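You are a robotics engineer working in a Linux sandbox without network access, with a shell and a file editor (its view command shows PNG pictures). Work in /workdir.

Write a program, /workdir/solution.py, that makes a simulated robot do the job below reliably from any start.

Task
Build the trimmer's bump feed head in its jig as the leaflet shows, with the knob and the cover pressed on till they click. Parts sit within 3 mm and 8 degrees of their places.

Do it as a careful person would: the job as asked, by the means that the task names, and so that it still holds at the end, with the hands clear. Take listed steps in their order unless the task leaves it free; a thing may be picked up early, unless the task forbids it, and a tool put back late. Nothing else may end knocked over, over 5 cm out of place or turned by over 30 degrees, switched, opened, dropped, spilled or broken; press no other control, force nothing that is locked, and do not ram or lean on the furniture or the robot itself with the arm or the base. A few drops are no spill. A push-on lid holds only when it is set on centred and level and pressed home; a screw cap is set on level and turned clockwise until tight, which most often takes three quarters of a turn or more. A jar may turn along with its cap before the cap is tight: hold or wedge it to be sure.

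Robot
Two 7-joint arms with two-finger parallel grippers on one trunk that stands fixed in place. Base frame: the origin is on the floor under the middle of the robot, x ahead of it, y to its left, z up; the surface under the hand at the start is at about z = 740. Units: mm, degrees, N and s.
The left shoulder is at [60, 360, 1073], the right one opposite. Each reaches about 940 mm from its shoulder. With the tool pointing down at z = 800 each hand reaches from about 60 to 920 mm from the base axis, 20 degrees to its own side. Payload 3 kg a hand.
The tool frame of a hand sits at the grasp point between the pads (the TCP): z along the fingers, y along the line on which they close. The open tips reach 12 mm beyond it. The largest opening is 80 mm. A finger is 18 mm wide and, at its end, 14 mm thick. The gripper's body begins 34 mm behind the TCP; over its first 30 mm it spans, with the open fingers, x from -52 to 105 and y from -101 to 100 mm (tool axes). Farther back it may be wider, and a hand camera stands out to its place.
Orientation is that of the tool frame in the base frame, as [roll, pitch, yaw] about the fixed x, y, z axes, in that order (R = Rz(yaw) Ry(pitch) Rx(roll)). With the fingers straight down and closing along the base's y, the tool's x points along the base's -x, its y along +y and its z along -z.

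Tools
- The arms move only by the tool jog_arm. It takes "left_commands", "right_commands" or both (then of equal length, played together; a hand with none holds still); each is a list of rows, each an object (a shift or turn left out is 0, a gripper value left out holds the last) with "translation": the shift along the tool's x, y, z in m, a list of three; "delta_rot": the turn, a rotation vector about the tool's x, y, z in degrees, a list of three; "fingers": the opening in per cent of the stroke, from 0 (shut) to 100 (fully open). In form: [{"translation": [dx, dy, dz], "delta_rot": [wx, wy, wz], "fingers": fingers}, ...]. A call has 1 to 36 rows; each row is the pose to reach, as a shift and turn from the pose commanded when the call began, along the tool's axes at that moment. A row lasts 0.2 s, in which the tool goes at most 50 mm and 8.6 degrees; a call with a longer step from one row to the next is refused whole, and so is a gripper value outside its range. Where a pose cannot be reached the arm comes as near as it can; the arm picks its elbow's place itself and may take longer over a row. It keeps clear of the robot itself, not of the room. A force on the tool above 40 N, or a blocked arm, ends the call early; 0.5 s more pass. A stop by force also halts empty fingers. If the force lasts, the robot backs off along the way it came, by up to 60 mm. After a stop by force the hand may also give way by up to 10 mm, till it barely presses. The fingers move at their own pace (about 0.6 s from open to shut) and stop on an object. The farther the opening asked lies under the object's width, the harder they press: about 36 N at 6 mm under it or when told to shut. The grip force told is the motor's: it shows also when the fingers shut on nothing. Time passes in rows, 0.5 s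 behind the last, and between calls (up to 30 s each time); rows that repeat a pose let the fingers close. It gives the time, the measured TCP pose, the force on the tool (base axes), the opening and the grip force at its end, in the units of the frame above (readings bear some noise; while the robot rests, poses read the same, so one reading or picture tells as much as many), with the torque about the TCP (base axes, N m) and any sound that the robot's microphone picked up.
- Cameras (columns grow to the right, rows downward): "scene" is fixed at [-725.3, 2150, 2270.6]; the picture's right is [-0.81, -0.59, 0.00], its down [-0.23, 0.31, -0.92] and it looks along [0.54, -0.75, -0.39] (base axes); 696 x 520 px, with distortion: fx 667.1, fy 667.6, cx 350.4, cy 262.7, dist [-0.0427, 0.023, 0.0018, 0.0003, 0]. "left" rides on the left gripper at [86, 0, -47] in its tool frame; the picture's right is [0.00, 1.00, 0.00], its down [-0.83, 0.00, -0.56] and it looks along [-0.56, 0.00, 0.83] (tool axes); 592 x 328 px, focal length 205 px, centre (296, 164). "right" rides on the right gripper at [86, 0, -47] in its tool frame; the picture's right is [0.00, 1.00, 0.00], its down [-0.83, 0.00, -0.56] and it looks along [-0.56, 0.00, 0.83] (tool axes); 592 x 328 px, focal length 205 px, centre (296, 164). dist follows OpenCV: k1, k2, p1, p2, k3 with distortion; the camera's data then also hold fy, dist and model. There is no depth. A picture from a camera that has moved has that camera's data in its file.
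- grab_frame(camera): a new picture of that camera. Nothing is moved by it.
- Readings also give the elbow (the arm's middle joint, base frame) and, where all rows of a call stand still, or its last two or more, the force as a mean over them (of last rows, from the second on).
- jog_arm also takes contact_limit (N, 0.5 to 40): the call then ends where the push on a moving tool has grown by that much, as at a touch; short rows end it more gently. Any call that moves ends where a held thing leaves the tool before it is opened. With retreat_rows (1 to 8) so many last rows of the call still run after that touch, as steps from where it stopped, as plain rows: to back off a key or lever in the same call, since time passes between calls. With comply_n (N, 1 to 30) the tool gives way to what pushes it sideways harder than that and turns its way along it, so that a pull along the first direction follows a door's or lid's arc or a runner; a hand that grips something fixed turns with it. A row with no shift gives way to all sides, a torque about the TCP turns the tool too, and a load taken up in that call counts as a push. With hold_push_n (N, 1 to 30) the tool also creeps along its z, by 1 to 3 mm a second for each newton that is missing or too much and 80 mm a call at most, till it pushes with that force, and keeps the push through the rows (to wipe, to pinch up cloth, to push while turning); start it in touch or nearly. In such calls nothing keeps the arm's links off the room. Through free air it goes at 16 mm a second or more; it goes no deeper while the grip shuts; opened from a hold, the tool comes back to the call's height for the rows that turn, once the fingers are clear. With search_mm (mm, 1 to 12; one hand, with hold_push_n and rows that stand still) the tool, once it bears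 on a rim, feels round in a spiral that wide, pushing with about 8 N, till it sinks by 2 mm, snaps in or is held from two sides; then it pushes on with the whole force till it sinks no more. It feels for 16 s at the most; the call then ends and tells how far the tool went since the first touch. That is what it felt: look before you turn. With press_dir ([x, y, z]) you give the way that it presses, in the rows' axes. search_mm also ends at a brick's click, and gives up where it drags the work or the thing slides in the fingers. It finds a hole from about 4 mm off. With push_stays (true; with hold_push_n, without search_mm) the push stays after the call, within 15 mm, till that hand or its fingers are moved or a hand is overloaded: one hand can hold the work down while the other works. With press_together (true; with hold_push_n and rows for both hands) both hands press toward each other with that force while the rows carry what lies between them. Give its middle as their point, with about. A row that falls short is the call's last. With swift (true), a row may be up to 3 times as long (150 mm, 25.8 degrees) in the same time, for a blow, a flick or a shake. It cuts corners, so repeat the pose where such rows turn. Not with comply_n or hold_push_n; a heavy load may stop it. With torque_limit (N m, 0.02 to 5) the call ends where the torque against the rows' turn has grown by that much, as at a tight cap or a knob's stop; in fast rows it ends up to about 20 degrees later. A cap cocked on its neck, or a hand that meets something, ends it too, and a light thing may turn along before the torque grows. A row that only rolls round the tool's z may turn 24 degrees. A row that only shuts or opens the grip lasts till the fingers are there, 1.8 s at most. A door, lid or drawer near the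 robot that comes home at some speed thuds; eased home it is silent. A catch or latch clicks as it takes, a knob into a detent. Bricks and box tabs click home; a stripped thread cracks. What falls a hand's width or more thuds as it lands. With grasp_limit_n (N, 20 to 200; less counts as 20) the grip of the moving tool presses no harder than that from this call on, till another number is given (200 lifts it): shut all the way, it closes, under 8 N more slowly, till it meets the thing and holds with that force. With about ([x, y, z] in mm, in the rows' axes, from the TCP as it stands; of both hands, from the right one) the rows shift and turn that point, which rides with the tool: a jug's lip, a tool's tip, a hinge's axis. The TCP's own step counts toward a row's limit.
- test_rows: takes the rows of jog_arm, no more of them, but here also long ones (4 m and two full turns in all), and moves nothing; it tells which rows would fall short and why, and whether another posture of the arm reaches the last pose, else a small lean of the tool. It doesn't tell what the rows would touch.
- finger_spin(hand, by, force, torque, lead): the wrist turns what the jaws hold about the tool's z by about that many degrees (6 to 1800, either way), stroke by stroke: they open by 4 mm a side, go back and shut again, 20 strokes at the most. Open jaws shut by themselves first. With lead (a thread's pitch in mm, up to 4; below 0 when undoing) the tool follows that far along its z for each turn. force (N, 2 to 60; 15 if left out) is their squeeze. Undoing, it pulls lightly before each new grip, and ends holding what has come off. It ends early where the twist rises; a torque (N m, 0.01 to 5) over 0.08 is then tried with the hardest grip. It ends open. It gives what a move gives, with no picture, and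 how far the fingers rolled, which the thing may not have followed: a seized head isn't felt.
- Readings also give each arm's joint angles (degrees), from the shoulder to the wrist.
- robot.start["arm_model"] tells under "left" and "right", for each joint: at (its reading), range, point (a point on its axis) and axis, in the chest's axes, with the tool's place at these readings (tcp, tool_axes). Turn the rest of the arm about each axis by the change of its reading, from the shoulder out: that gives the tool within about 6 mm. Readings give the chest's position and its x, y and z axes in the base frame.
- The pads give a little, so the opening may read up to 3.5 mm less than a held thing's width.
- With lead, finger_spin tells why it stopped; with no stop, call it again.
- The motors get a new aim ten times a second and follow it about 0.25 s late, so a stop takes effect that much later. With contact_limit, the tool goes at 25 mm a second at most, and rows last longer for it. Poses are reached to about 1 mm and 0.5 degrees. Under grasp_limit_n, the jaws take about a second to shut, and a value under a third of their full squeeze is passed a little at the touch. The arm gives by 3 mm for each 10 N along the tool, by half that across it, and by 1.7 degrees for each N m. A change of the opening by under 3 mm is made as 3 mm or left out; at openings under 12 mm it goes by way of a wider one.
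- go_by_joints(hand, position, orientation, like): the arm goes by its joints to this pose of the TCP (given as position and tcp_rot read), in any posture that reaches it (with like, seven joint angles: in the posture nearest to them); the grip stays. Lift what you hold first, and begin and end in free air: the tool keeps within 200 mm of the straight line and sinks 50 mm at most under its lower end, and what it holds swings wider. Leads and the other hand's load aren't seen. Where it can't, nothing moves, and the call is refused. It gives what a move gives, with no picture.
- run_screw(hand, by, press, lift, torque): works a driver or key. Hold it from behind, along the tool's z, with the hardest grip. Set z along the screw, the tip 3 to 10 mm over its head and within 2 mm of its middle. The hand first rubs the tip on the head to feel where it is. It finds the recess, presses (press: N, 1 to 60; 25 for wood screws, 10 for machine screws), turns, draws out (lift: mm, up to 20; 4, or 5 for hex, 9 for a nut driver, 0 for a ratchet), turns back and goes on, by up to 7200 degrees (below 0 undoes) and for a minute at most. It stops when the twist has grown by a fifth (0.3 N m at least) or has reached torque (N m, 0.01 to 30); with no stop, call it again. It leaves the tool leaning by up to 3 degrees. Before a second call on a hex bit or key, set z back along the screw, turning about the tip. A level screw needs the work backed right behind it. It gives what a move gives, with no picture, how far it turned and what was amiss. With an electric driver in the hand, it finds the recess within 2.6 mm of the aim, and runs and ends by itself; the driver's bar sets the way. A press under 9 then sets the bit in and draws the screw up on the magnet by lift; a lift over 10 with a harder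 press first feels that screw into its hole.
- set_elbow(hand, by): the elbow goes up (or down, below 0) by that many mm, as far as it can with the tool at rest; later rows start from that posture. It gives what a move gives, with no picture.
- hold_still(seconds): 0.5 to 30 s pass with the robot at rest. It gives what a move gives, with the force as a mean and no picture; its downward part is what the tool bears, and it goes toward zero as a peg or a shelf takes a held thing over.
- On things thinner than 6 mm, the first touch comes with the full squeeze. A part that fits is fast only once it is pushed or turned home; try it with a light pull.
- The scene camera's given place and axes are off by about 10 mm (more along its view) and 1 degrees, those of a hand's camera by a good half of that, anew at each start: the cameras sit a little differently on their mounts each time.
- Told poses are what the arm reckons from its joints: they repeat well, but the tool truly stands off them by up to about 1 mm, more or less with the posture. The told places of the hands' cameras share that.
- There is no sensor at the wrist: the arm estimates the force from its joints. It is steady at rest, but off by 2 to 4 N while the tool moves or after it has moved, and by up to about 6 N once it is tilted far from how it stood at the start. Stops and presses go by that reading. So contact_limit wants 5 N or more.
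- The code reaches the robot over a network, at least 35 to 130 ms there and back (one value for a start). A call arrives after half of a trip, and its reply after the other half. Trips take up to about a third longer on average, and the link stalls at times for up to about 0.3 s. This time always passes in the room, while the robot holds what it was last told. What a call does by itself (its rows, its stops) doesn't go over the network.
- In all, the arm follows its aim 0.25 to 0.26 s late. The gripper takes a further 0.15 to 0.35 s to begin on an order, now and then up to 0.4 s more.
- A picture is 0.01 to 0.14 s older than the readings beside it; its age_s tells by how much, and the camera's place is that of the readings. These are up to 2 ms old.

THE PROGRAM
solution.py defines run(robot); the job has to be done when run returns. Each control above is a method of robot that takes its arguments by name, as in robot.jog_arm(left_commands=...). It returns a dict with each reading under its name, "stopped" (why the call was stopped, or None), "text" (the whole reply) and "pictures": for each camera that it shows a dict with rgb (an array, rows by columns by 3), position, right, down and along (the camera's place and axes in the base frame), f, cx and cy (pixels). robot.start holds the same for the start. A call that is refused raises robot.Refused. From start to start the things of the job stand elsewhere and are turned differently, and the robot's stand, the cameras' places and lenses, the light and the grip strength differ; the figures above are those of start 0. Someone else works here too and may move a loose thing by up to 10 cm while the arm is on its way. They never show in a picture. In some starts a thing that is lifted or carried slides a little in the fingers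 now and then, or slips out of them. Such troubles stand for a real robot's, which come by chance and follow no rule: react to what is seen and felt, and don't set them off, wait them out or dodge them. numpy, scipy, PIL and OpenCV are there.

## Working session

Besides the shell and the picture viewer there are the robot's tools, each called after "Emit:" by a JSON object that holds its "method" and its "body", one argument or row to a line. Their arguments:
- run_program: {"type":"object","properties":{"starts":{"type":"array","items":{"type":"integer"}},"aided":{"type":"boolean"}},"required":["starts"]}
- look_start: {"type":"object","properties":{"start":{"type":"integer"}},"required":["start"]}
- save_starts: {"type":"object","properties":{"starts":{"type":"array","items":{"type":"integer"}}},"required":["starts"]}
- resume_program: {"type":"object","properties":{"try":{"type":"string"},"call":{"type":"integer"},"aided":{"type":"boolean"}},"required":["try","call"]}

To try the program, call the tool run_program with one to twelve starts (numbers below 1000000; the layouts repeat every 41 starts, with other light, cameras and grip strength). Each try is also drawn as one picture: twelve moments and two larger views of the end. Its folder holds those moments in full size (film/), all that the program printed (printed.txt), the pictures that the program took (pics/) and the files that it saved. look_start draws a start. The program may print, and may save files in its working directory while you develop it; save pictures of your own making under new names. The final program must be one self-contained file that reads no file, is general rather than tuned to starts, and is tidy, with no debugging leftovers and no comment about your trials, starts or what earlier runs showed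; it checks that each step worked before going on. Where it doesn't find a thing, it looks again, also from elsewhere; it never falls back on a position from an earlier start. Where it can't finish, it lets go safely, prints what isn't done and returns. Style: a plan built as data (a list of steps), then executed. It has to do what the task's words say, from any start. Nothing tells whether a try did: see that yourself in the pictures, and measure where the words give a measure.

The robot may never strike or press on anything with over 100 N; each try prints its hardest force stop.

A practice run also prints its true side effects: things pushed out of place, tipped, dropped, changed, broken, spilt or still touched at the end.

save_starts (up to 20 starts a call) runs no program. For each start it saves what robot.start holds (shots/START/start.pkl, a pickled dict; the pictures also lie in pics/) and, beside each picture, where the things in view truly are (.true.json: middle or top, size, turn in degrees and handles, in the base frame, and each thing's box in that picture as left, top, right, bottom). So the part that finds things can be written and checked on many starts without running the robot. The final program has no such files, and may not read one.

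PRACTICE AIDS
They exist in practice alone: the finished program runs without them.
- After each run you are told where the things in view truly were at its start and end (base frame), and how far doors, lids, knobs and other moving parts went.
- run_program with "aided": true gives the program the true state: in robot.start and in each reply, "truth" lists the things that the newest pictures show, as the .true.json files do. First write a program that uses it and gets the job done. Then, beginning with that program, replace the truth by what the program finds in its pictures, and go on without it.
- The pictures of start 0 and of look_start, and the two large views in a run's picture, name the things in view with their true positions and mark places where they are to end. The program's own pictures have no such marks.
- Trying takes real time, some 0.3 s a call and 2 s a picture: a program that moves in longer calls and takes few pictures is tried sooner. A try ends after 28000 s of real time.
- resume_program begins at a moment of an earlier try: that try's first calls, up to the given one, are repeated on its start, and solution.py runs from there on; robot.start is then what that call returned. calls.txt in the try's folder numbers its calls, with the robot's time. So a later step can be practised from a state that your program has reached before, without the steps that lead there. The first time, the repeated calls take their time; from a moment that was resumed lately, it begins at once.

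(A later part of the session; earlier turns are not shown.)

View /tmp/m0.png

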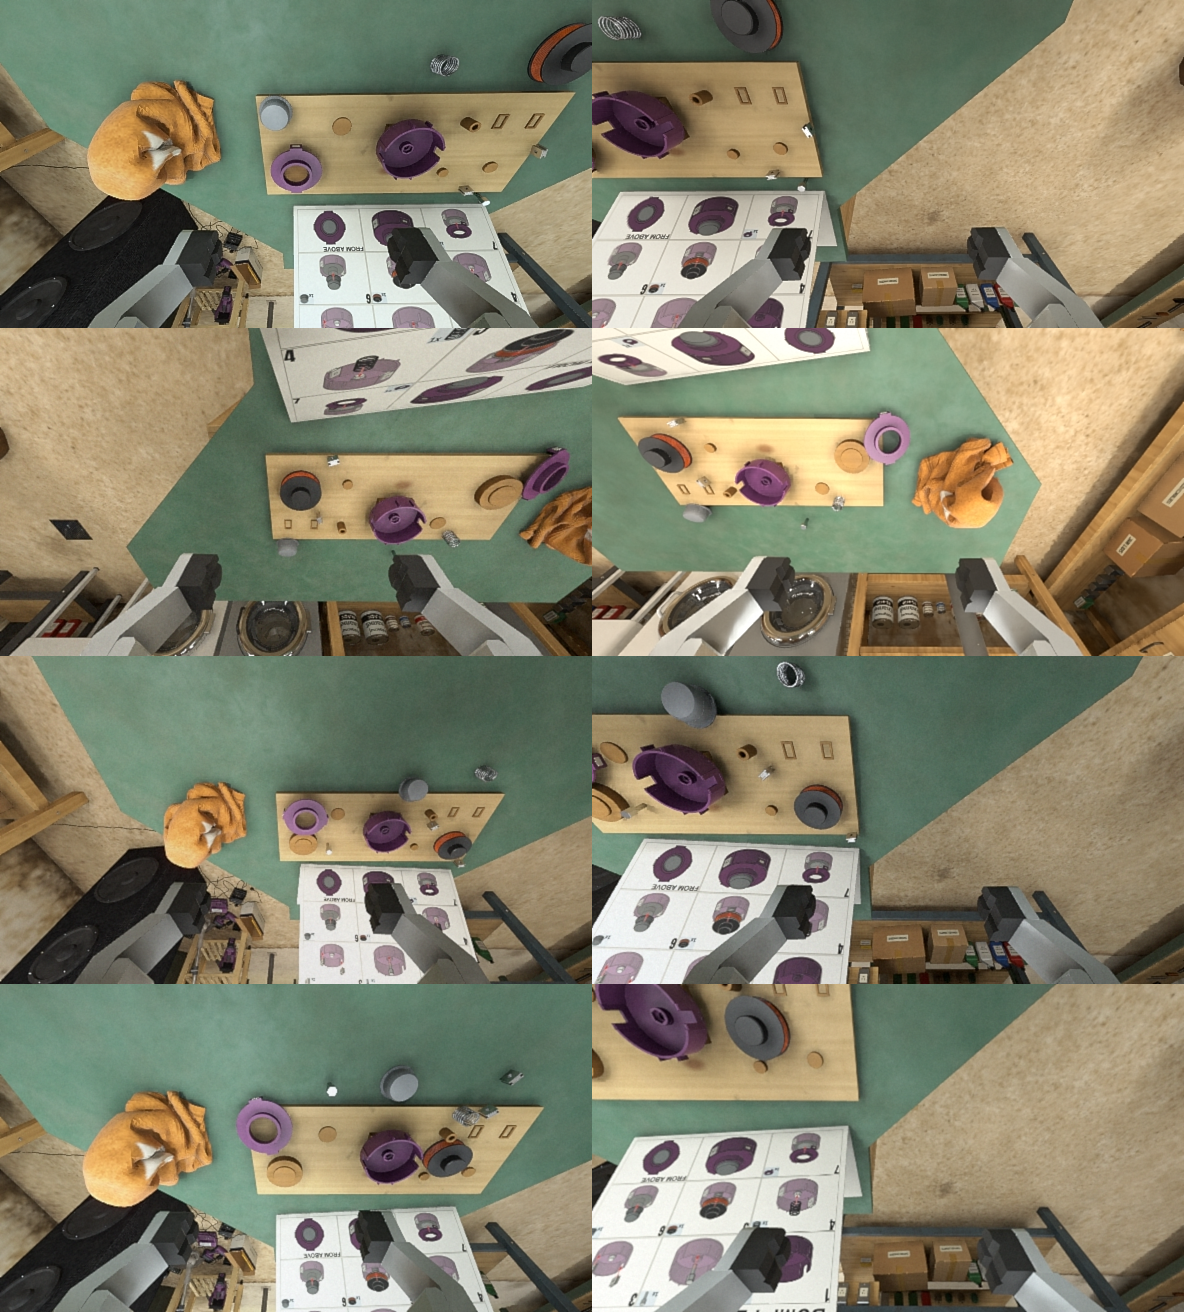

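View /tmp/m1.png

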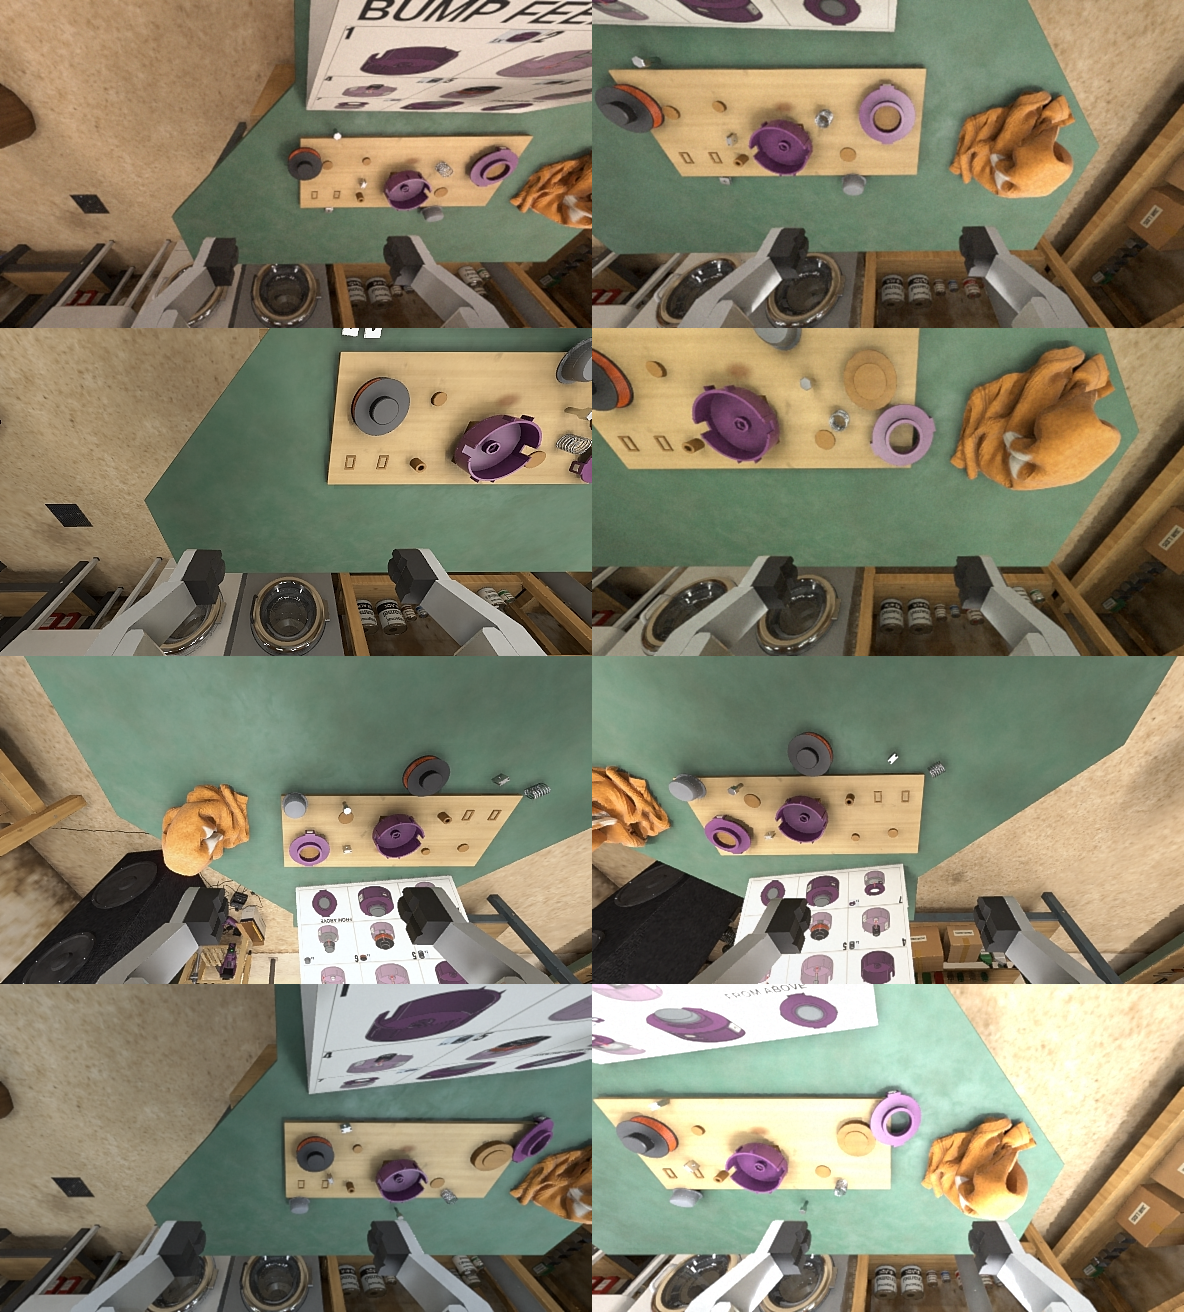

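```bash
mkdir -p /workdir/dev; cd /workdir; cat > dev/base.py <<'E'
import time, pickle
import numpy as np, cv2
from scipy.spatial.transform import Rotation as Rot

def down(yaw=0.0, lean=0.0):
    """fingers down; yaw 0: camera on the robot's side looking ahead; lean>0 points the fingers forward"""
    return Rot.from_euler('z',yaw,degrees=True).as_matrix() @ Rot.from_euler('y',-lean,degrees=True).as_matrix() @ np.diag([-1.,1,-1])

class Bot:
    def __init__(s, robot):
        s.r=robot; s.last=robot.start; s.n=0; s.log=[]
    def pose(s,h):
        return np.array(s.last[h+'_position'],float), Rot.from_euler('xyz',s.last[h+'_tcp_rot'],degrees=True).as_matrix()
    def move(s,h,p=None,R=None,fingers=None,step=35,rstep=7,hold=0,**kw):
        p0,R0=s.pose(h)
        p=p0 if p is None else np.array(p,float); R=R0 if R is None else R
        d=R0.T@(p-p0); w=Rot.from_matrix(R0.T@R).as_rotvec(degrees=True)
        n=int(max(1,np.ceil(np.linalg.norm(d)/step),np.ceil(np.linalg.norm(w)/rstep)))
        if n+hold>36:
            k=30/n
            s.move(h,p0+(p-p0)*k,R0@Rot.from_rotvec(w*k,degrees=True).as_matrix(),fingers,step,rstep,**kw)
            return s.move(h,p,R,fingers,step,rstep,hold,**kw)
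        rows=[]
        for i in list(range(1,n+1))+[n]*hold:
            row={'translation':list(d*i/n/1000),'delta_rot':list(w*i/n)}
            if fingers is not None: row['fingers']=fingers
            rows.append(row)
        s.last=s.r.jog_arm(**{h+'_commands':rows},**kw)
        p1,R1=s.pose(h)
        print('move',h,np.round(p,1),'err',np.round(p1-p,1),np.round(Rot.from_matrix(R.T@R1).as_rotvec(degrees=True),1),'F',s.last[h+'_force'],'gap',s.last[h+'_finger_gap'],s.last['stopped'],'t',s.last['t'])
        return s.last
    def snap(s,h,name):
        r=s.r.grab_frame(camera=h)
        pic=dict(r['pictures'][h]); pic['truth']=r.get('truth'); 
        if h!='scene': pic['tcp']=s.pose(h)
        pic={k:pic[k] for k in pic}
        pickle.dump(pic,open(f'v_{name}.pkl','wb'))
        cv2.imwrite(f'v_{name}.png',np.asarray(pic['rgb'])[:,:,::-1])
        return pic
    def cam_to(s,h,target,dist,R):
        """put the camera's axis through target"""
        c=np.array([86,0,-47.]); a=np.array([-0.5635,0,0.8262])
        return s.move(h,np.array(target)-R@(c+a*dist),R)
E
cat dev/base.py > solution.py; cat >> solution.py <<'E'
def run(robot):
    b=Bot(robot)
    t0=time.time()
    r=b.move('left',[500,300,1050],down(0))
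    print(r['text']); print(r.keys(), r['pictures'].keys(), time.time()-t0)
    print(r.get('truth'))
    b.move('right',[470,-350,1100],down(0))
    R=down(0,25)
    b.cam_to('left',[930,-14,873],330,R); b.snap('left','leaf')
    for j,(x,z) in enumerate([(975,945),(930,870),(885,795)]):
        for i,y in enumerate([110,-20,-150]):
            b.cam_to('left',[x,y,z],165,R); b.snap('left',f'leaf{j}{i}')
    print(time.time()-t0)
E
```

```text
(no output)
```

Emit:
{"method": "run_program", "body": {
  "starts": [0],
  "aided": true
}}

```text
start 0: the program ran to its end; ended at 19 s after 22 calls; force stops 0; side effects: none; picture: runs/005_start0/film.png
truly, at the start (base frame, mm): arbor bolt middle [630.0, -133.0, 770.0], turned -96.0 degrees; line eyelet middle [747.0, -113.0, 763.0], turned 8.0 degrees; line eyelet middle [583.0, 160.0, 749.0], turned -136.0 degrees; bump spring middle [606.0, 242.0, 752.0], turned -147.0 degrees; wound line spool middle [576.0, 13.0, 758.0], turned 118.0 degrees; bump knob middle [632.0, -232.0, 767.0], turned -151.0 degrees; trimmer head cover middle [745.0, -200.0, 769.0], turned -90.0 degrees; trimmer head housing middle [695.0, -20.0, 776.0], turned -90.0 degrees; trimmer head kit board middle [715.0, -20.0, 758.0], turned -90.0 degrees; orange t-shirt middle [684.0, -422.0, 777.0], its own corners (two of the hem, then the upper outer ends) [[613.0, -421.0, 741.0], [683.0, -408.0, 742.0], [736.0, -511.0, 741.0], [635.0, -347.0, 742.0]], the middle of its top edge [773.0, -433.0, 745.0], 18% lying open
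truly, at the end (base frame, mm): arbor bolt middle [630.0, -133.0, 770.0], turned -96.0 degrees; line eyelet middle [747.0, -113.0, 763.0], turned 8.0 degrees; line eyelet middle [583.0, 160.0, 749.0], turned -136.0 degrees; bump spring middle [606.0, 242.0, 752.0], turned -147.0 degrees; wound line spool middle [576.0, 13.0, 758.0], turned 118.0 degrees; bump knob middle [632.0, -232.0, 767.0], turned -151.0 degrees; trimmer head cover middle [745.0, -200.0, 769.0], turned -90.0 degrees; bump feed head leaflet middle [980.0, -12.0, 873.0], turned -83.0 degrees; trimmer head kit board middle [715.0, -20.0, 758.0], turned -90.0 degrees; trimmer head housing middle [695.0, -20.0, 776.0], turned -90.0 degrees; orange t-shirt middle [684.0, -422.0, 777.0], its own corners (two of the hem, then the upper outer ends) [[613.0, -421.0, 741.0], [683.0, -408.0, 742.0], [736.0, -511.0, 741.0], [635.0, -347.0, 742.0]], the middle of its top edge [773.0, -433.0, 745.0], 18% lying open
aw': -96.0, 'tilt': 0, 'foot_top_z': [754.0, 786.0]}, {'name': 'line eyelet', 'centre': [747.0, -113.0, 763.0], 'size': [9.0, 18.0, 18.0], 'yaw': 8.0, 'tilt': 0, 'foot_top_z': [754.0, 772.0]}, {'name': 'line eyelet', 'centre': [583.0, 160.0, 749.0], 'size': [9.0, 18.0, 18.0], 'yaw': -136.0, 'tilt': 0, 'foot_top_z': [740.0, 758.0]}, {'name': 'bump spring', 'centre': [606.0, 242.0, 752.0], 'size': [25.0, 25.0, 26.0], 'yaw': -147.0, 'tilt': 90, 'foot_top_z': [737.0, 767.0]}, {'name': 'wound line spool', 'centre': [576.0, 13.0, 758.0], 'size': [74.0, 74.0, 37.0], 'yaw': 118.0, 'tilt': 0, 'foot_top_z': [740.0, 777.0]}, {'name': 'bump knob', 'centre': [632.0, -232.0, 767.0], 'size': [52.0, 52.0, 27.0], 'yaw': -151.0, 'tilt': 0, 'foot_top_z': [754.0, 781.0]}, {'name': 'trimmer head cover', 'centre': [745.0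, -200.0, 769.0], 'size': [92.0, 98.0, 27.0], 'yaw': -90.0, 'tilt': 0, 'foot_top_z': [756.0, 783.0]}, {'name': 'orange t-shirt', 'centre': [684.0, -422.0, 777.0], 'corners': [[732.0, -340.0, 746.0], [623.0, -327.0, 745.0], [649.0, -496.0, 742.0], [758.0, -510.0, 742.0]], 'top_z': 865.0, 'own_corners': [[613.0, -421.0, 741.0], [683.0, -408.0, 742.0], [736.0, -511.0, 741.0], [635.0, -347.0, 742.0]], 'lies_open': 0.18, 'neck': [773.0, -433.0, 745.0]}]
move right [ 470. -350. 1100.] err [-0.8 -0.2  0.2] [-0.1  0.  -0.2] F [0.6, 2.9, -1.4] gap 80.1 None t 2.5
move left [ 744.   -14.  1035.3] err [-0.   0.1  1.3] [ 0.2  0.1 -0. ] F [-1.2, -1.0, 1.2] gap 80.1 None t 5.5
move left [ 930.9  110.  1023. ] err [-40.1 -24.    3. ] [-0.1 -0.1 -0.3] F [-1.0, -0.2, 0.9] gap 80.1 None t 7.7
move left [ 930.9  -20.  1023. ] err [-40.5 104.4   2.9] [-0.1 -0.2 -0.3] F [-1.1, -0.2, 1.3] gap 80.1 None t 8.7
move left [ 930.9 -150.  1023. ] err [-41.2 231.7   3.1] [-0.1 -0.3 -0.3] F [-1.6, -0.5, 1.2] gap 80.1 None t 9.9
move left [885.9 110.  948. ] err [ 0.1 -0.4  0.6] [ 0.1 -0.4  0.2] F [-1.4, -2.2, 1.1] gap 80.1 None t 11.4
move left [885.9 -20.  948. ] err [-0.8 71.7 -1.2] [0.3 0.3 0.1] F [-0.8, -0.7, 1.0] gap 80.1 None t 12.9
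move left [ 885.9 -150.   948. ] err [ -2.1 199.2  -0.7] [0.3 0.2 0.1] F [-1.0, -0.7, 0.5] gap 80.1 None t 13.9
move left [840.9 110.  873. ] err [-0.1  0.5  0.5] [0.2 0.  0.1] F [-0.9, -2.4, 0.1] gap 80.1 None t 15.9
move left [840.9 -20.  873. ] err [ 0.4 -0.4 -1.6] [-0.6  0.2 -0.2] F [-1.2, -1.0, 0.7] gap 80.1 None t 17.7
move left [ 840.9 -150.   873. ] err [ -1.9 109.5  -0.7] [-0.5  0.  -0.2] F [-1.1, -0.9, 0.6] gap 80.1 None t 19.1
14.334930181503296
```

```bash
cd /workdir; ls -R runs/005_start0 | head -80; head -c 2500 runs/005_start0/printed.txt; cat runs/005_start0/calls.txt | cut -c1-200 | head; python3 -c "
import cv2,numpy as np
d='runs/005_start0/'
im=cv2.imread(d+'v_leaf.png')[::-1,::-1]
cv2.imwrite('/tmp/a.png',cv2.resize(im,None,fx=2.5,fy=2.5,interpolation=cv2.INTER_CUBIC))
"
```

```text
runs/005_start0:
calls.txt
film
film.png
pics
printed.txt
solution.py
v_leaf.pkl
v_leaf.png
v_leaf00.pkl
v_leaf00.png
v_leaf01.pkl
v_leaf01.png
v_leaf02.pkl
v_leaf02.png
v_leaf10.pkl
v_leaf10.png
v_leaf11.pkl
v_leaf11.png
v_leaf12.pkl
v_leaf12.png
v_leaf20.pkl
v_leaf20.png
v_leaf21.pkl
v_leaf21.png
v_leaf22.pkl
v_leaf22.png

runs/005_start0/film:
00_0s.png
01_0s.png
02_6s.png
03_6s.png
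04_6s.png
05_11s.png
06_11s.png
07_18s.png
08_18s.png
09_18s.png
10_19s.png
11_19s.png

runs/005_start0/pics:
000_left.json
000_left.png
000_right.json
000_right.png
000_scene.json
000_scene.png
005_left.json
005_left.png
007_left.json
007_left.png
009_left.json
009_left.png
011_left.json
011_left.png
014_left.json
014_left.png
016_left.json
016_left.png
018_left.json
018_left.png
020_left.json
020_left.png
023_left.json
023_left.png
025_left.json
025_left.png
move left [ 500.  300. 1050.] err [0.  0.4 0.2] [-0.  -0.   0.2] F [0.0, -0.9, -0.4] gap 80.1 None t 1.2
t: 1.2
left_position: [500.0, 300.4, 1050.2]
left_tcp_rot: [180.0, 0.0, 179.8]
left_force: [0.0, -0.9, -0.4]
left_ft_torque: [-0.02, -0.25, 0.01]
left_finger_gap: 80.1
left_finger_force: 0.0
left_joint angles: [6.5, -16.4, 1.1, 139.8, 0.4, 56.6, 7.2]
left_elbow: [50.0, 360.1, 1399.0]
right_position: [466.3, -255.1, 1108.0]
right_tcp_rot: [180.0, 0.1, -179.8]
right_force: [-0.1, 0.0, 0.0]
right_ft_torque: [0.0, 0.03, 0.02]
right_finger_gap: 80.1
right_finger_force: 0.1
right_joint angles: [6.6, -24.2, 7.1, 137.9, 3.1, 66.1, 11.7]
right_elbow: [4.9, -356.1, 1395.0]
left joints allow a turn about the tool's z of: [260.0, -120.0]
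chest position: [-0.1, -0.3, 1072.9]
chest axes: [[1.0, 0.0, 0.0001], [0.0, 1.0, 0.0001], [-0.0001, -0.0001, 1.0]]
dict_keys(['stopped', 'text', 't', 'left_position', 'left_tcp_rot', 'left_force', 'left_ft_torque', 'left_finger_gap', 'left_finger_force', 'left_joint angles', 'left_elbow', 'right_position', 'right_tcp_rot', 'right_force', 'right_ft_torque', 'right_finger_gap', 'right_finger_force', 'right_joint angles', 'right_elbow', "left joints allow a turn about the tool's z of", 'chest position', 'chest axes', 'truth', 'pictures']) dict_keys([]) 0.6764142513275146
[{'name': 'arbor bolt', 'centre': [630.0, -133.0, 770.0], 'size': [13.0, 15.0, 32.0], 'yaw': -96.0, 'tilt': 0, 'foot_top_z': [754.0, 786.0]}, {'name': 'line eyelet', 'centre': [747.0, -113.0, 763.0], 'size': [9.0, 18.0, 18.0], 'yaw': 8.0, 'tilt': 0, 'foot_top_z': [754.0, 772.0]}, {'name': 'line eyelet', 'centre': [583.0, 160.0, 749.0], 'size': [9.0, 18.0, 18.0], 'yaw': -136.0, 'tilt': 0, 'foot_top_z': [740.0, 758.0]}, {'name': 'bump spring', 'centre': [606.0, 242.0, 752.0], 'size': [25.0, 25.0, 26.0], 'yaw': -147.0, 'tilt': 90, 'foot_top_z': [737.0, 767.0]}, {'name': 'wound line spool', 'centre': [576.0, 13.0, 758.0], 'size': [74.0, 74.0, 37.0], 'yaw': 118.0, 'tilt': 0, 'foot_top_z': [740.0, 777.0]}, {'name': 'bump knob', 'centre': [632.0, -232.0, 767.0], 'size': [52.0, 52.0, 27.0], 'yaw': -151.0, 'tilt': 0, 'foot_top_z': [754.0, 781.0]}, {'name': 'trimmer head cover', 'centre': [745.0, -200.0, 769.0], 'size': [92.0, 98.0, 27.0], 'yaw': -90.0, 'tilt': 0, 'foot_top_z': [756.0, 783.0]}, {'name': 'orange t-shirt', 'centre': [684.0, -422.0, 777.0], 'corners': [[732.0, -340.0, 746.0], [623.0, -327.0, 745.0], [649.0, -496.0, 742.0], [758.0, -510.0, 742.0]], 'top_z': 865.0, 1 1.2 s jog_arm
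2 2.5 s jog_arm
3 5.5 s jog_arm
4 5.7 s grab_frame
5 7.7 s jog_arm
6 7.8 s grab_frame
7 8.7 s jog_arm
8 8.9 s grab_frame
9 9.9 s jog_arm
10 10.0 s grab_frame
```

View /tmp/a.png

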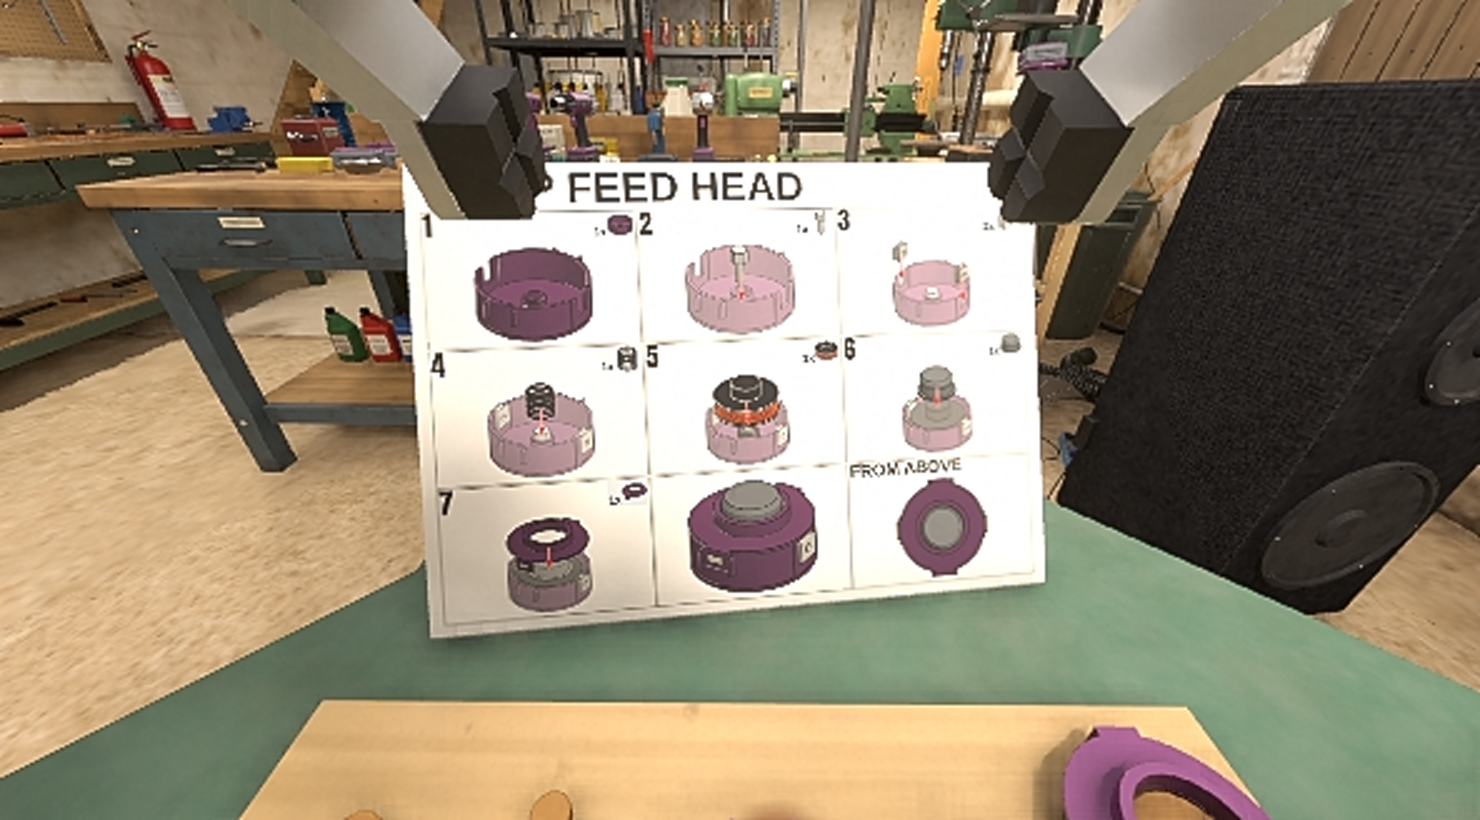

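```bash
cd /workdir; python3 -c "
import cv2,numpy as np
d='runs/005_start0/'
ims=[cv2.resize(cv2.imread(d+f'v_leaf{n}.png')[::-1,::-1],None,fx=2.6,fy=2.6,interpolation=cv2.INTER_CUBIC) for n in ('00','11')]
cv2.imwrite('/tmp/a.png',np.vstack(ims))
ims=[cv2.resize(cv2.imread(d+f'v_leaf{n}.png')[::-1,::-1],None,fx=2.6,fy=2.6,interpolation=cv2.INTER_CUBIC) for n in ('12','21')]
cv2.imwrite('/tmp/b.png',np.vstack(ims))
"
```

```text
(no output)
```

View /tmp/a.png

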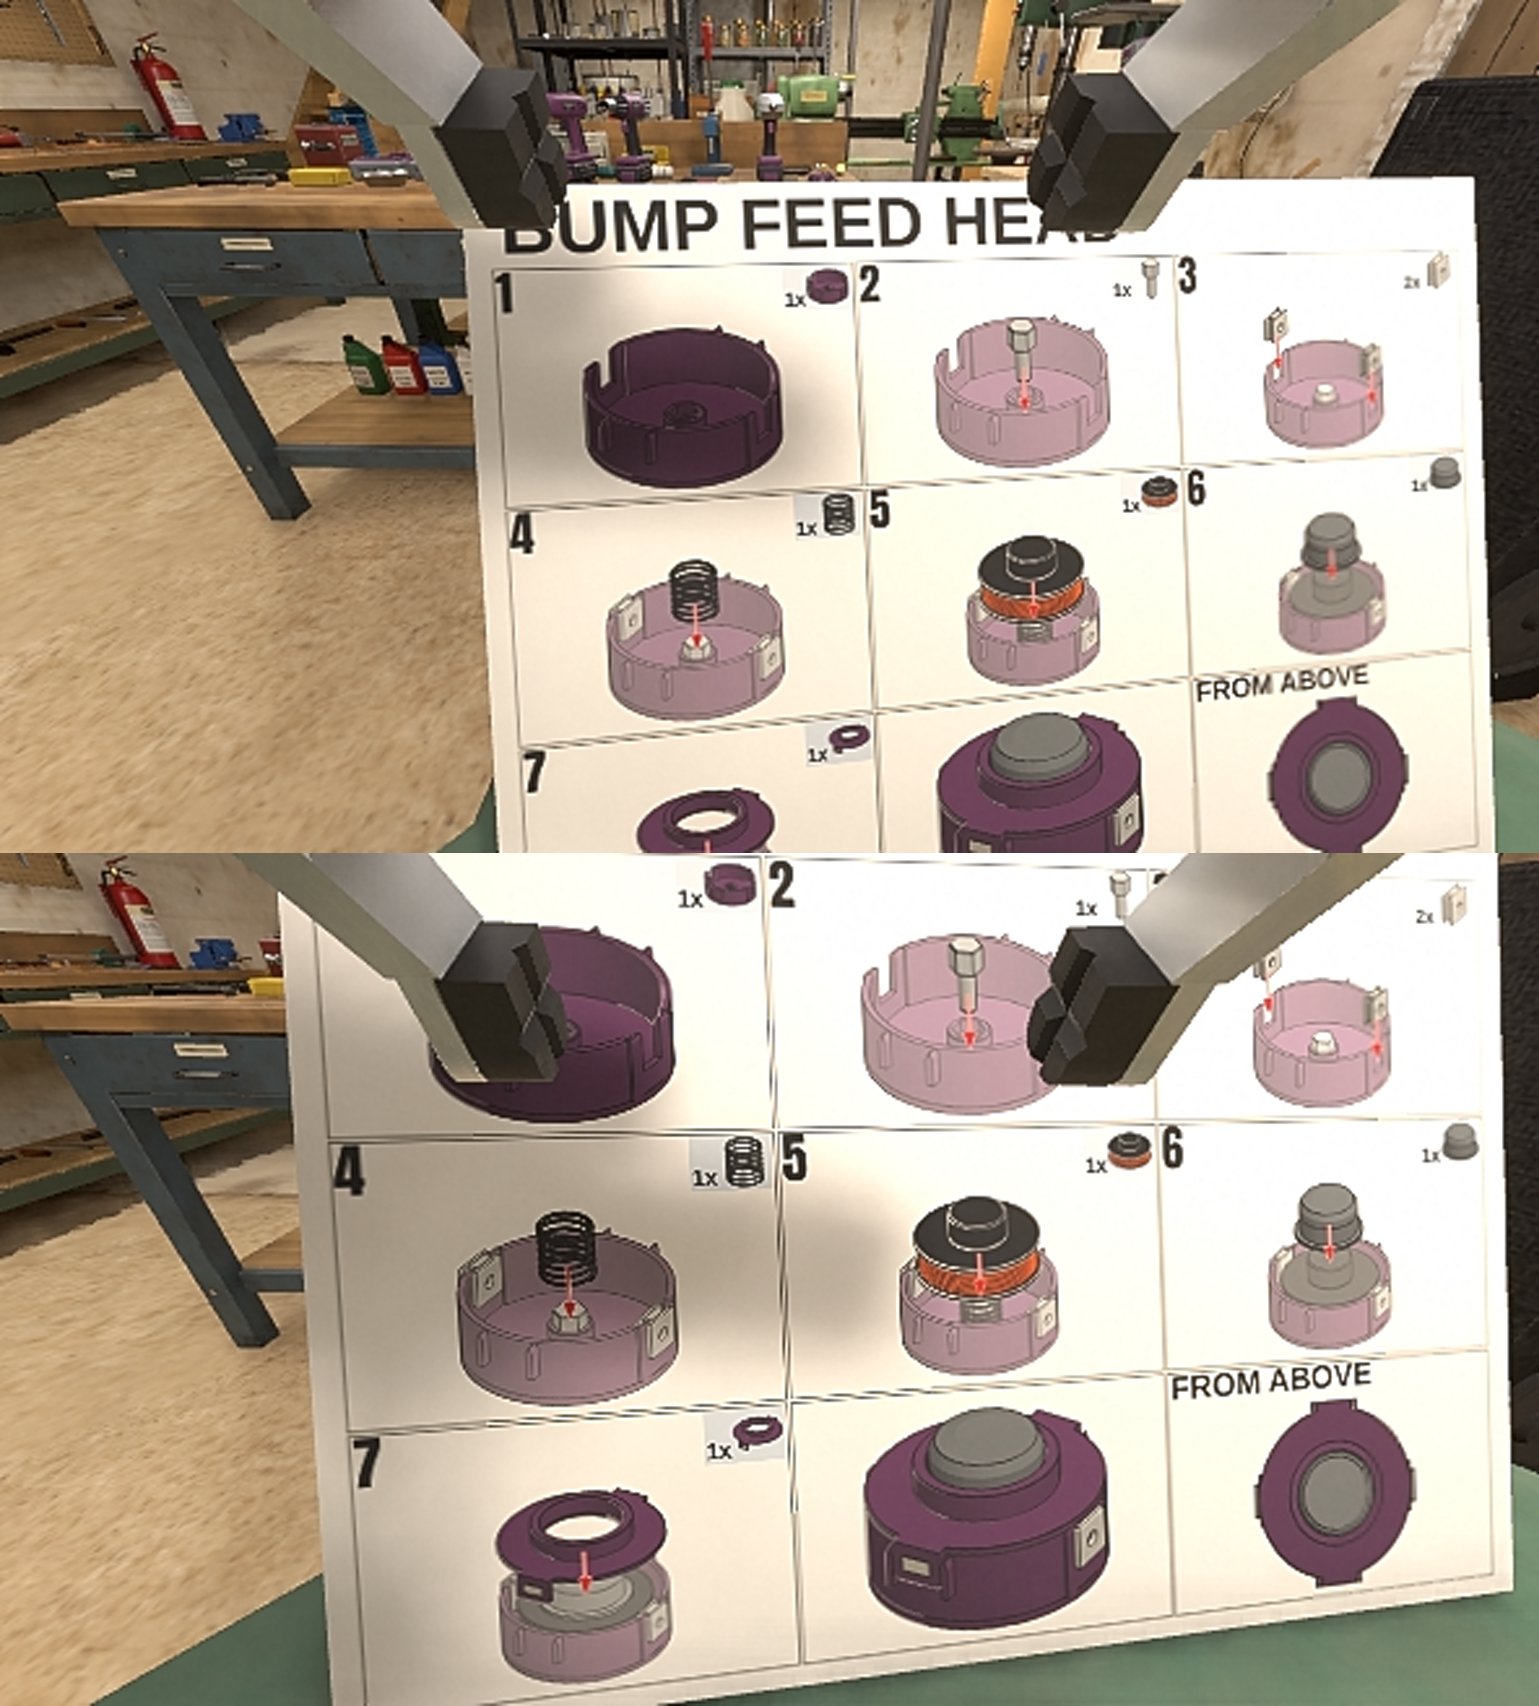

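View /tmp/b.png

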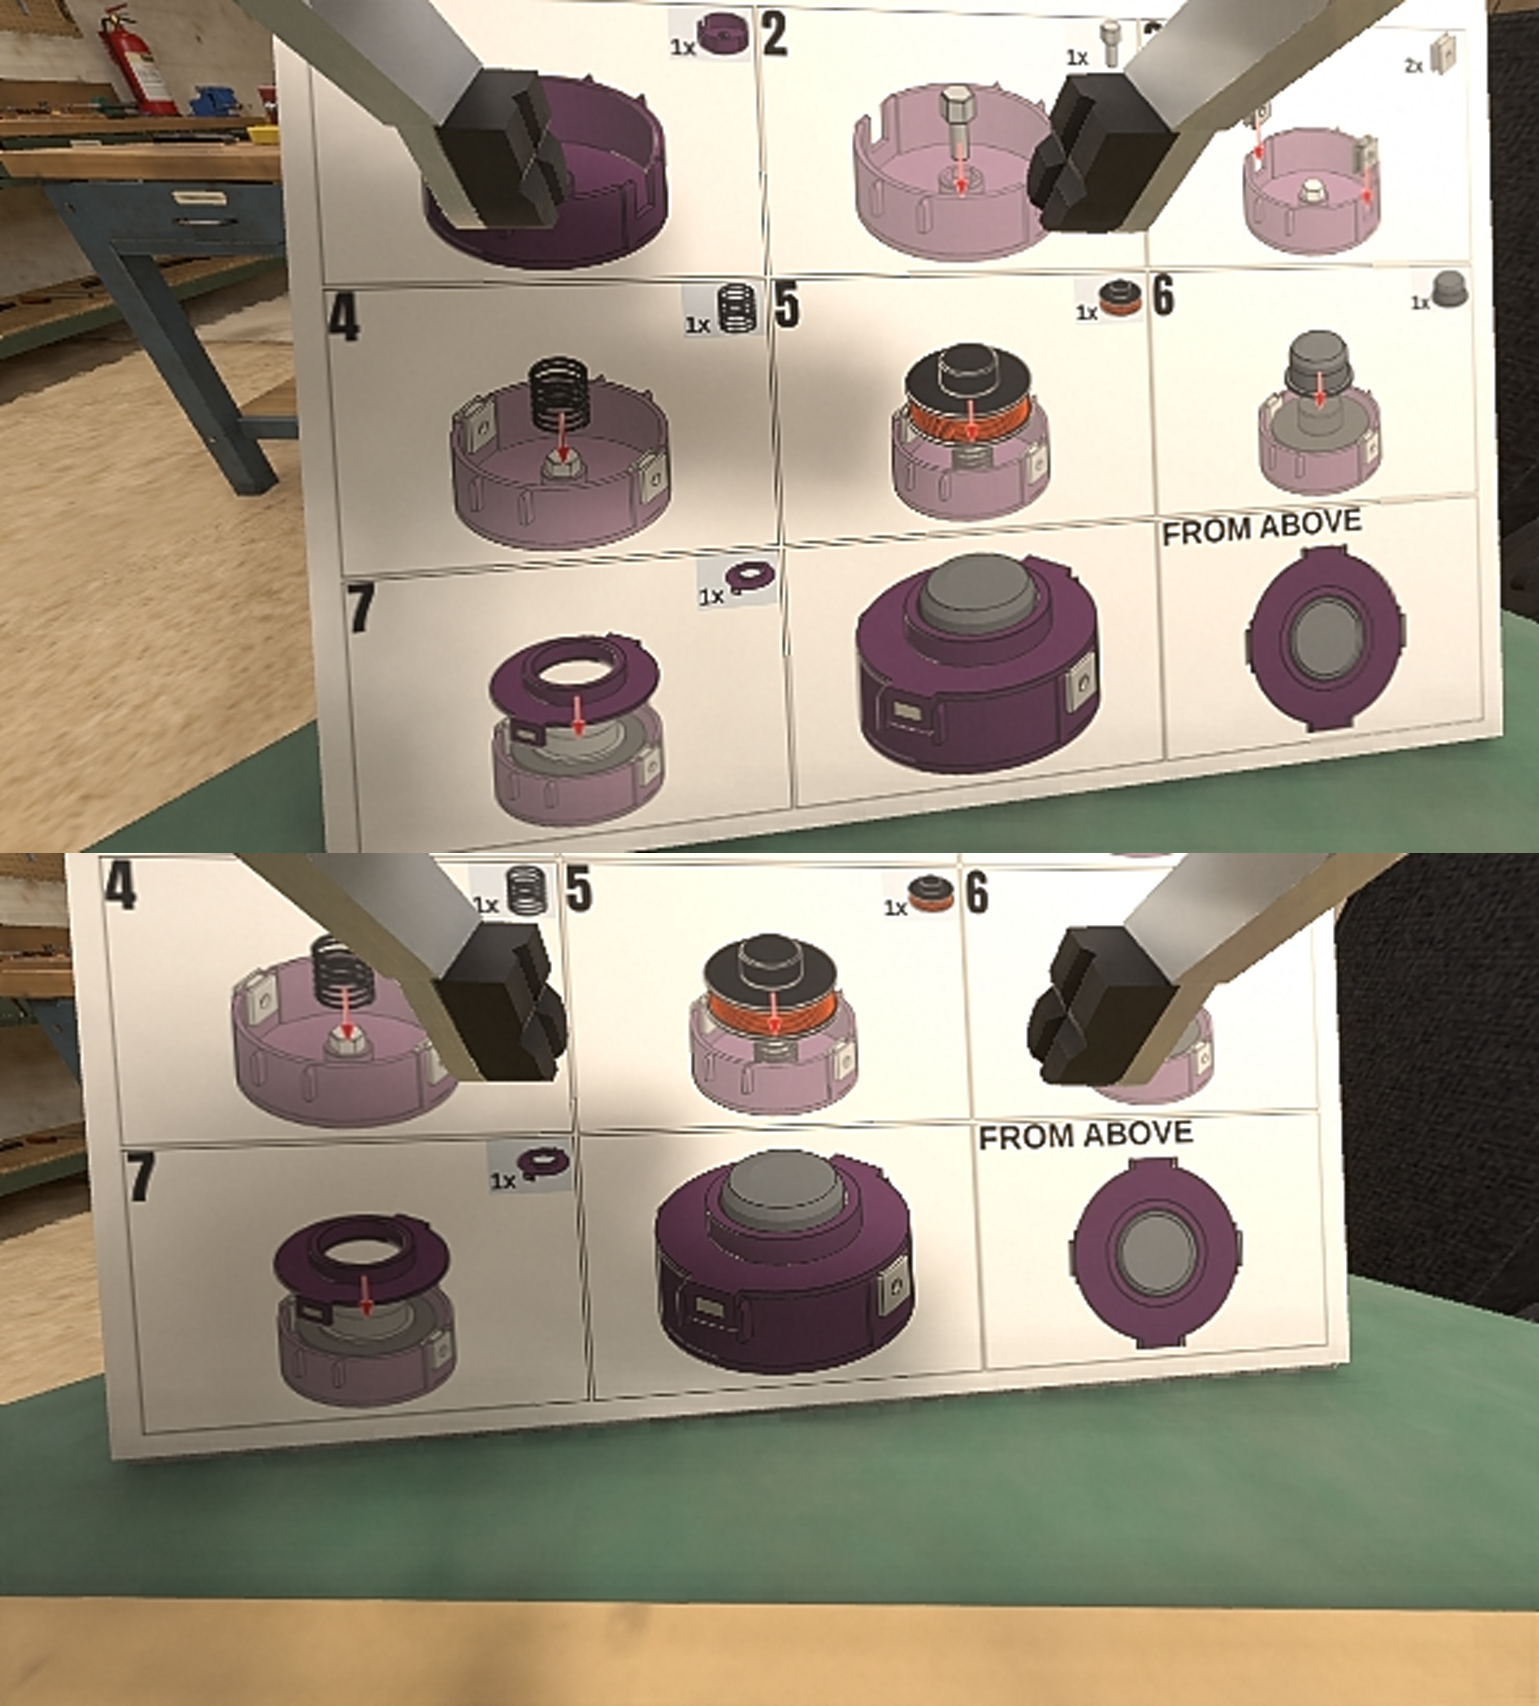

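```bash
cd /workdir; cat dev/base.py > solution.py; cat >> solution.py <<'E'
def run(robot):
    b=Bot(robot)
    b.move('right',[470,-400,1100],down(0))
    def views(h,name,c,vs):
        for i,(yaw,lean,dist) in enumerate(vs):
            p,R=b.pose(h)
            b.move(h,[p[0],p[1],max(p[2],880)])
            R=down(yaw,lean)
            tgt=np.array(c)-R@(np.array([86,0,-47.])+np.array([-0.5635,0,0.8262])*dist)
            b.move(h,[tgt[0],tgt[1],max(tgt[2],880)],R)
            b.move(h,tgt,R); b.snap(h,f'{name}{i}')
    views('left','hous',[695,-20,785],[(0,0,125),(0,-34,105),(-90,0,125),(-45,0,125)])
    views('left','spool',[576,13,765],[(0,0,115),(0,-34,100)])
    views('left','eye',[583,160,750],[(0,0,100),(0,-34,85),(-46,0,100),(44,0,100),(44,15,120)])
    views('left','spring',[606,242,752],[(0,0,105),(0,-34,85),(-57,0,105),(33,0,105)])
    views('left','hold',[660,110,760],[(0,0,130),(0,-34,130)])
    b.move('left',[500,400,1050],down(0))
    views('right','bolt',[630,-133,775],[(0,0,100),(0,-34,85),(0,15,120)])
    views('right','knob',[632,-232,775],[(0,0,105),(0,-34,85),(0,15,125)])
    views('right','cover',[745,-200,775],[(0,0,115),(0,-34,100),(90,0,115)])
    views('right','hous_r',[695,-20,785],[(0,0,125),(90,0,125)])
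E
```

```text
(no output)
```

Emit:
{"method": "run_program", "body": {
  "starts": [0],
  "aided": true
}}

```text
start 0: the program ran to its end; ended at 143 s after 114 calls; force stops 4, the hardest at 77 N; side effects: none; picture: runs/006_start0/film.png
truly, at the start (base frame, mm): arbor bolt middle [630.0, -133.0, 770.0], turned -96.0 degrees; line eyelet middle [747.0, -113.0, 763.0], turned 8.0 degrees; line eyelet middle [583.0, 160.0, 749.0], turned -136.0 degrees; bump spring middle [606.0, 242.0, 752.0], turned -147.0 degrees; wound line spool middle [576.0, 13.0, 758.0], turned 118.0 degrees; bump knob middle [632.0, -232.0, 767.0], turned -151.0 degrees; trimmer head cover middle [745.0, -200.0, 769.0], turned -90.0 degrees; trimmer head housing middle [695.0, -20.0, 776.0], turned -90.0 degrees; trimmer head kit board middle [715.0, -20.0, 758.0], turned -90.0 degrees; orange t-shirt middle [684.0, -422.0, 777.0], its own corners (two of the hem, then the upper outer ends) [[613.0, -421.0, 741.0], [683.0, -408.0, 742.0], [736.0, -511.0, 741.0], [635.0, -347.0, 742.0]], the middle of its top edge [773.0, -433.0, 745.0], 18% lying open
truly, at the end (base frame, mm): line eyelet middle [747.0, -113.0, 763.0], turned 8.0 degrees; line eyelet middle [583.0, 160.0, 749.0], turned -136.0 degrees; bump spring middle [606.0, 242.0, 752.0], turned -147.0 degrees; wound line spool middle [530.0, 62.0, 758.0], turned 119.0 degrees; bump knob middle [632.0, -232.0, 767.0], turned -151.0 degrees; trimmer head cover middle [746.0, -200.0, 769.0], turned -90.0 degrees; trimmer head housing middle [695.0, -20.0, 776.0], turned -89.0 degrees; trimmer head kit board middle [715.0, -20.0, 758.0], turned -90.0 degrees; bump feed head leaflet middle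 [980.0, -12.0, 873.0], turned -83.0 degrees; orange t-shirt middle [684.0, -422.0, 777.0], its own corners (two of the hem, then the upper outer ends) [[613.0, -421.0, 741.0], [683.0, -408.0, 742.0], [736.0, -511.0, 741.0], [635.0, -347.0, 742.0]], the middle of its top edge [773.0, -433.0, 745.0], 18% lying open
0.3  0.1] F [1.9, 0.3, -1.1] gap 80.1 None t 107.2
move right [ 658.8 -232.   814.8] err [ 0.6 -0.9  0.9] [-0.1 -0.2  0.3] F [0.9, 1.1, -0.3] gap 80.1 None t 108.3
move right [ 659.4 -232.9  880. ] err [-0.7  0.5 -1.4] [0.  0.1 0. ] F [0.4, -0.8, -1.9] gap 80.1 None t 109.5
move right [ 676.6 -232.   880. ] err [1.  0.2 0.8] [ 0.2 -0.2  0. ] F [-0.7, -0.2, 0.4] gap 80.1 None t 111.3
move right [ 676.6 -232.   772.9] err [-0.2  0.5  1.8] [-0.   0.1 -0.1] F [-2.4, -0.5, 6.8] gap 80.1 None t 112.8
move right [ 676.4 -231.5  880. ] err [-0.3 -0.6 -2.4] [0.1 0.3 0.1] F [0.0, -1.8, -0.4] gap 80.1 None t 114.4
move right [ 632.5 -232.   880. ] err [0.2 0.5 0.8] [-0.3  0.2  0.1] F [2.9, 0.8, -1.8] gap 80.1 None t 116.8
move right [ 632.5 -232.   833.4] err [0.  0.1 0. ] [ 0.1 -0.1 -0.1] F [1.0, 0.4, -0.7] gap 80.1 None t 117.9
move right [ 632.5 -231.9  880. ] err [-0.4 -0.2 -0.8] [ 0.1  0.1 -0. ] F [2.3, 0.6, -2.8] gap 80.1 None t 119.1
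move right [ 766.2 -200.   880. ] err [-0.1 -0.3  1.4] [-0.  -0.2 -0.1] F [0.4, -0.4, -0.1] gap 80.1 None t 120.6
move right [ 766.2 -200.   823. ] err [0.7 0.1 0.1] [-0.1  0.  -0.1] F [0.1, 0.5, -0.1] gap 80.1 None t 121.6
move right [ 766.9 -199.9  880. ] err [-0.5 -0.2 -0.5] [ 0.  -0.1 -0. ] F [1.8, 1.9, -1.0] gap 80.1 None t 122.9
move right [ 789.5 -200.   880. ] err [-11.1   0.4  -0.4] [ -0.2 -14.9  -0.2] F [0.4, 0.4, -0.7] gap 80.1 None t 124.4
move right [ 789.5 -200.   788. ] err [-12.3  -1.   89.8] [  0.  -14.6  -0.1] F [2.0, -0.3, 0.4] gap 80.1 None t 125.2
move right [ 777.2 -201.   880. ] err [0.2 0.1 0.7] [-0.  -0.1  0.1] F [2.1, -0.4, 0.1] gap 80.1 None t 126.3
move right [ 745.  -178.8  880. ] err [ 0.2  0.1 -0.4] [ 0.2  0.3 -0.2] F [1.0, -0.3, -0.7] gap 80.1 None t 129.8
move right [ 745.  -178.8  823. ] err [0.  1.6 0.4] [-0.2 -0.2 -0. ] F [0.1, 0.6, -2.1] gap 80.1 None t 131.0
move right [ 745.  -177.2  880. ] err [-0.6 -1.5  0. ] [0. 0. 0.] F [0.2, -0.2, -0.8] gap 80.1 None t 132.3
move right [710.6 -20.  880. ] err [1.2 0.6 0.6] [-0.1 -0.1  0.5] F [1.6, -0.4, -1.1] gap 80.1 None t 135.6
move right [710.6 -20.  841.3] err [ 0.5  0.  -0.4] [-0.1  0.  -0.1] F [0.6, 1.5, 0.1] gap 80.1 None t 136.9
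move right [711.1 -20.  880. ] err [-0.3  0.  -0.2] [0. 0. 0.] F [0.6, -0.8, -1.3] gap 80.1 None t 138.2
move right [695.   -4.4 880. ] err [-0.1  0.1 -0.2] [-0.1  0.1 -0.3] F [2.3, 0.8, -0.5] gap 80.1 None t 141.5
move right [695.   -4.4 841.3] err [0.  0.3 0.5] [-0.1  0.1 -0.1] F [1.2, 0.0, -1.4] gap 80.1 None t 142.5
```

```bash
cd /workdir; grep -v None runs/006_start0/printed.txt | cut -c1-330; cat > dev/mont.py <<'E'
import cv2,numpy as np,sys
# mont.py dir out scale cols crop(x0,y0,x1,y1) names...
d,out,sc,cols=sys.argv[1],sys.argv[2],float(sys.argv[3]),int(sys.argv[4])
x0,y0,x1,y1=map(int,sys.argv[5].split(','))
ims=[]
for n in sys.argv[6:]:
    import os
    f=d+f'/v_{n}.png'
    if not os.path.exists(f): f=d+f'/{n}.png'
    im=cv2.resize(cv2.imread(f)[y0:y1,x0:x1],None,fx=sc,fy=sc,interpolation=cv2.INTER_CUBIC)
    cv2.putText(im,n,(5,18),0,0.6,(0,255,255),2); ims.append(im)
while len(ims)%cols: ims.append(ims[0]*0)
cv2.imwrite(out,np.vstack([np.hstack(ims[i:i+cols]) for i in range(0,len(ims),cols)]))
E
python3 dev/mont.py runs/006_start0 /tmp/a.png 2.8 2 166,50,426,280 hous0 hous1 hous2 hous3
```

```text
move left [620.5  13.  778. ] err [ 0.8  0.8 10.6] [-0.1  0.1  0. ] F [1.6, 0.1, 0.4] gap 80.1 stopped in row 3 (left hand): the force on the tool passed its limit at 40 N (the readings are from after the stop); the commanded pose is now the measured one t 28.8
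move left [627.6 160.  747.9] err [-0.2  0.3 21.4] [-0.1  0.8  0.1] F [-0.1, 1.0, 4.0] gap 79.8 stopped in row 4 (left hand): the force on the tool passed its limit at 77 N (the readings are from after the stop); the commanded pose is now the measured one t 38.2
move left [650.6 242.  749.9] err [ 2.7  0.5 19.7] [ 1.3 -0.1  2.1] F [1.9, 0.7, 4.8] gap 79.8 stopped in row 4 (left hand): the force on the tool passed its limit at 48 N (the readings are from after the stop); the commanded pose is now the measured one t 63.6
move right [ 674.6 -133.   772.9] err [-0.2  0.6  5.3] [-0.2 -0.   0.1] F [0.8, -0.9, 0.5] gap 80.1 stopped in row 4 (right hand): the force on the tool passed its limit at 46 N (the readings are from after the stop); the commanded pose is now the measured one t 99.7
```

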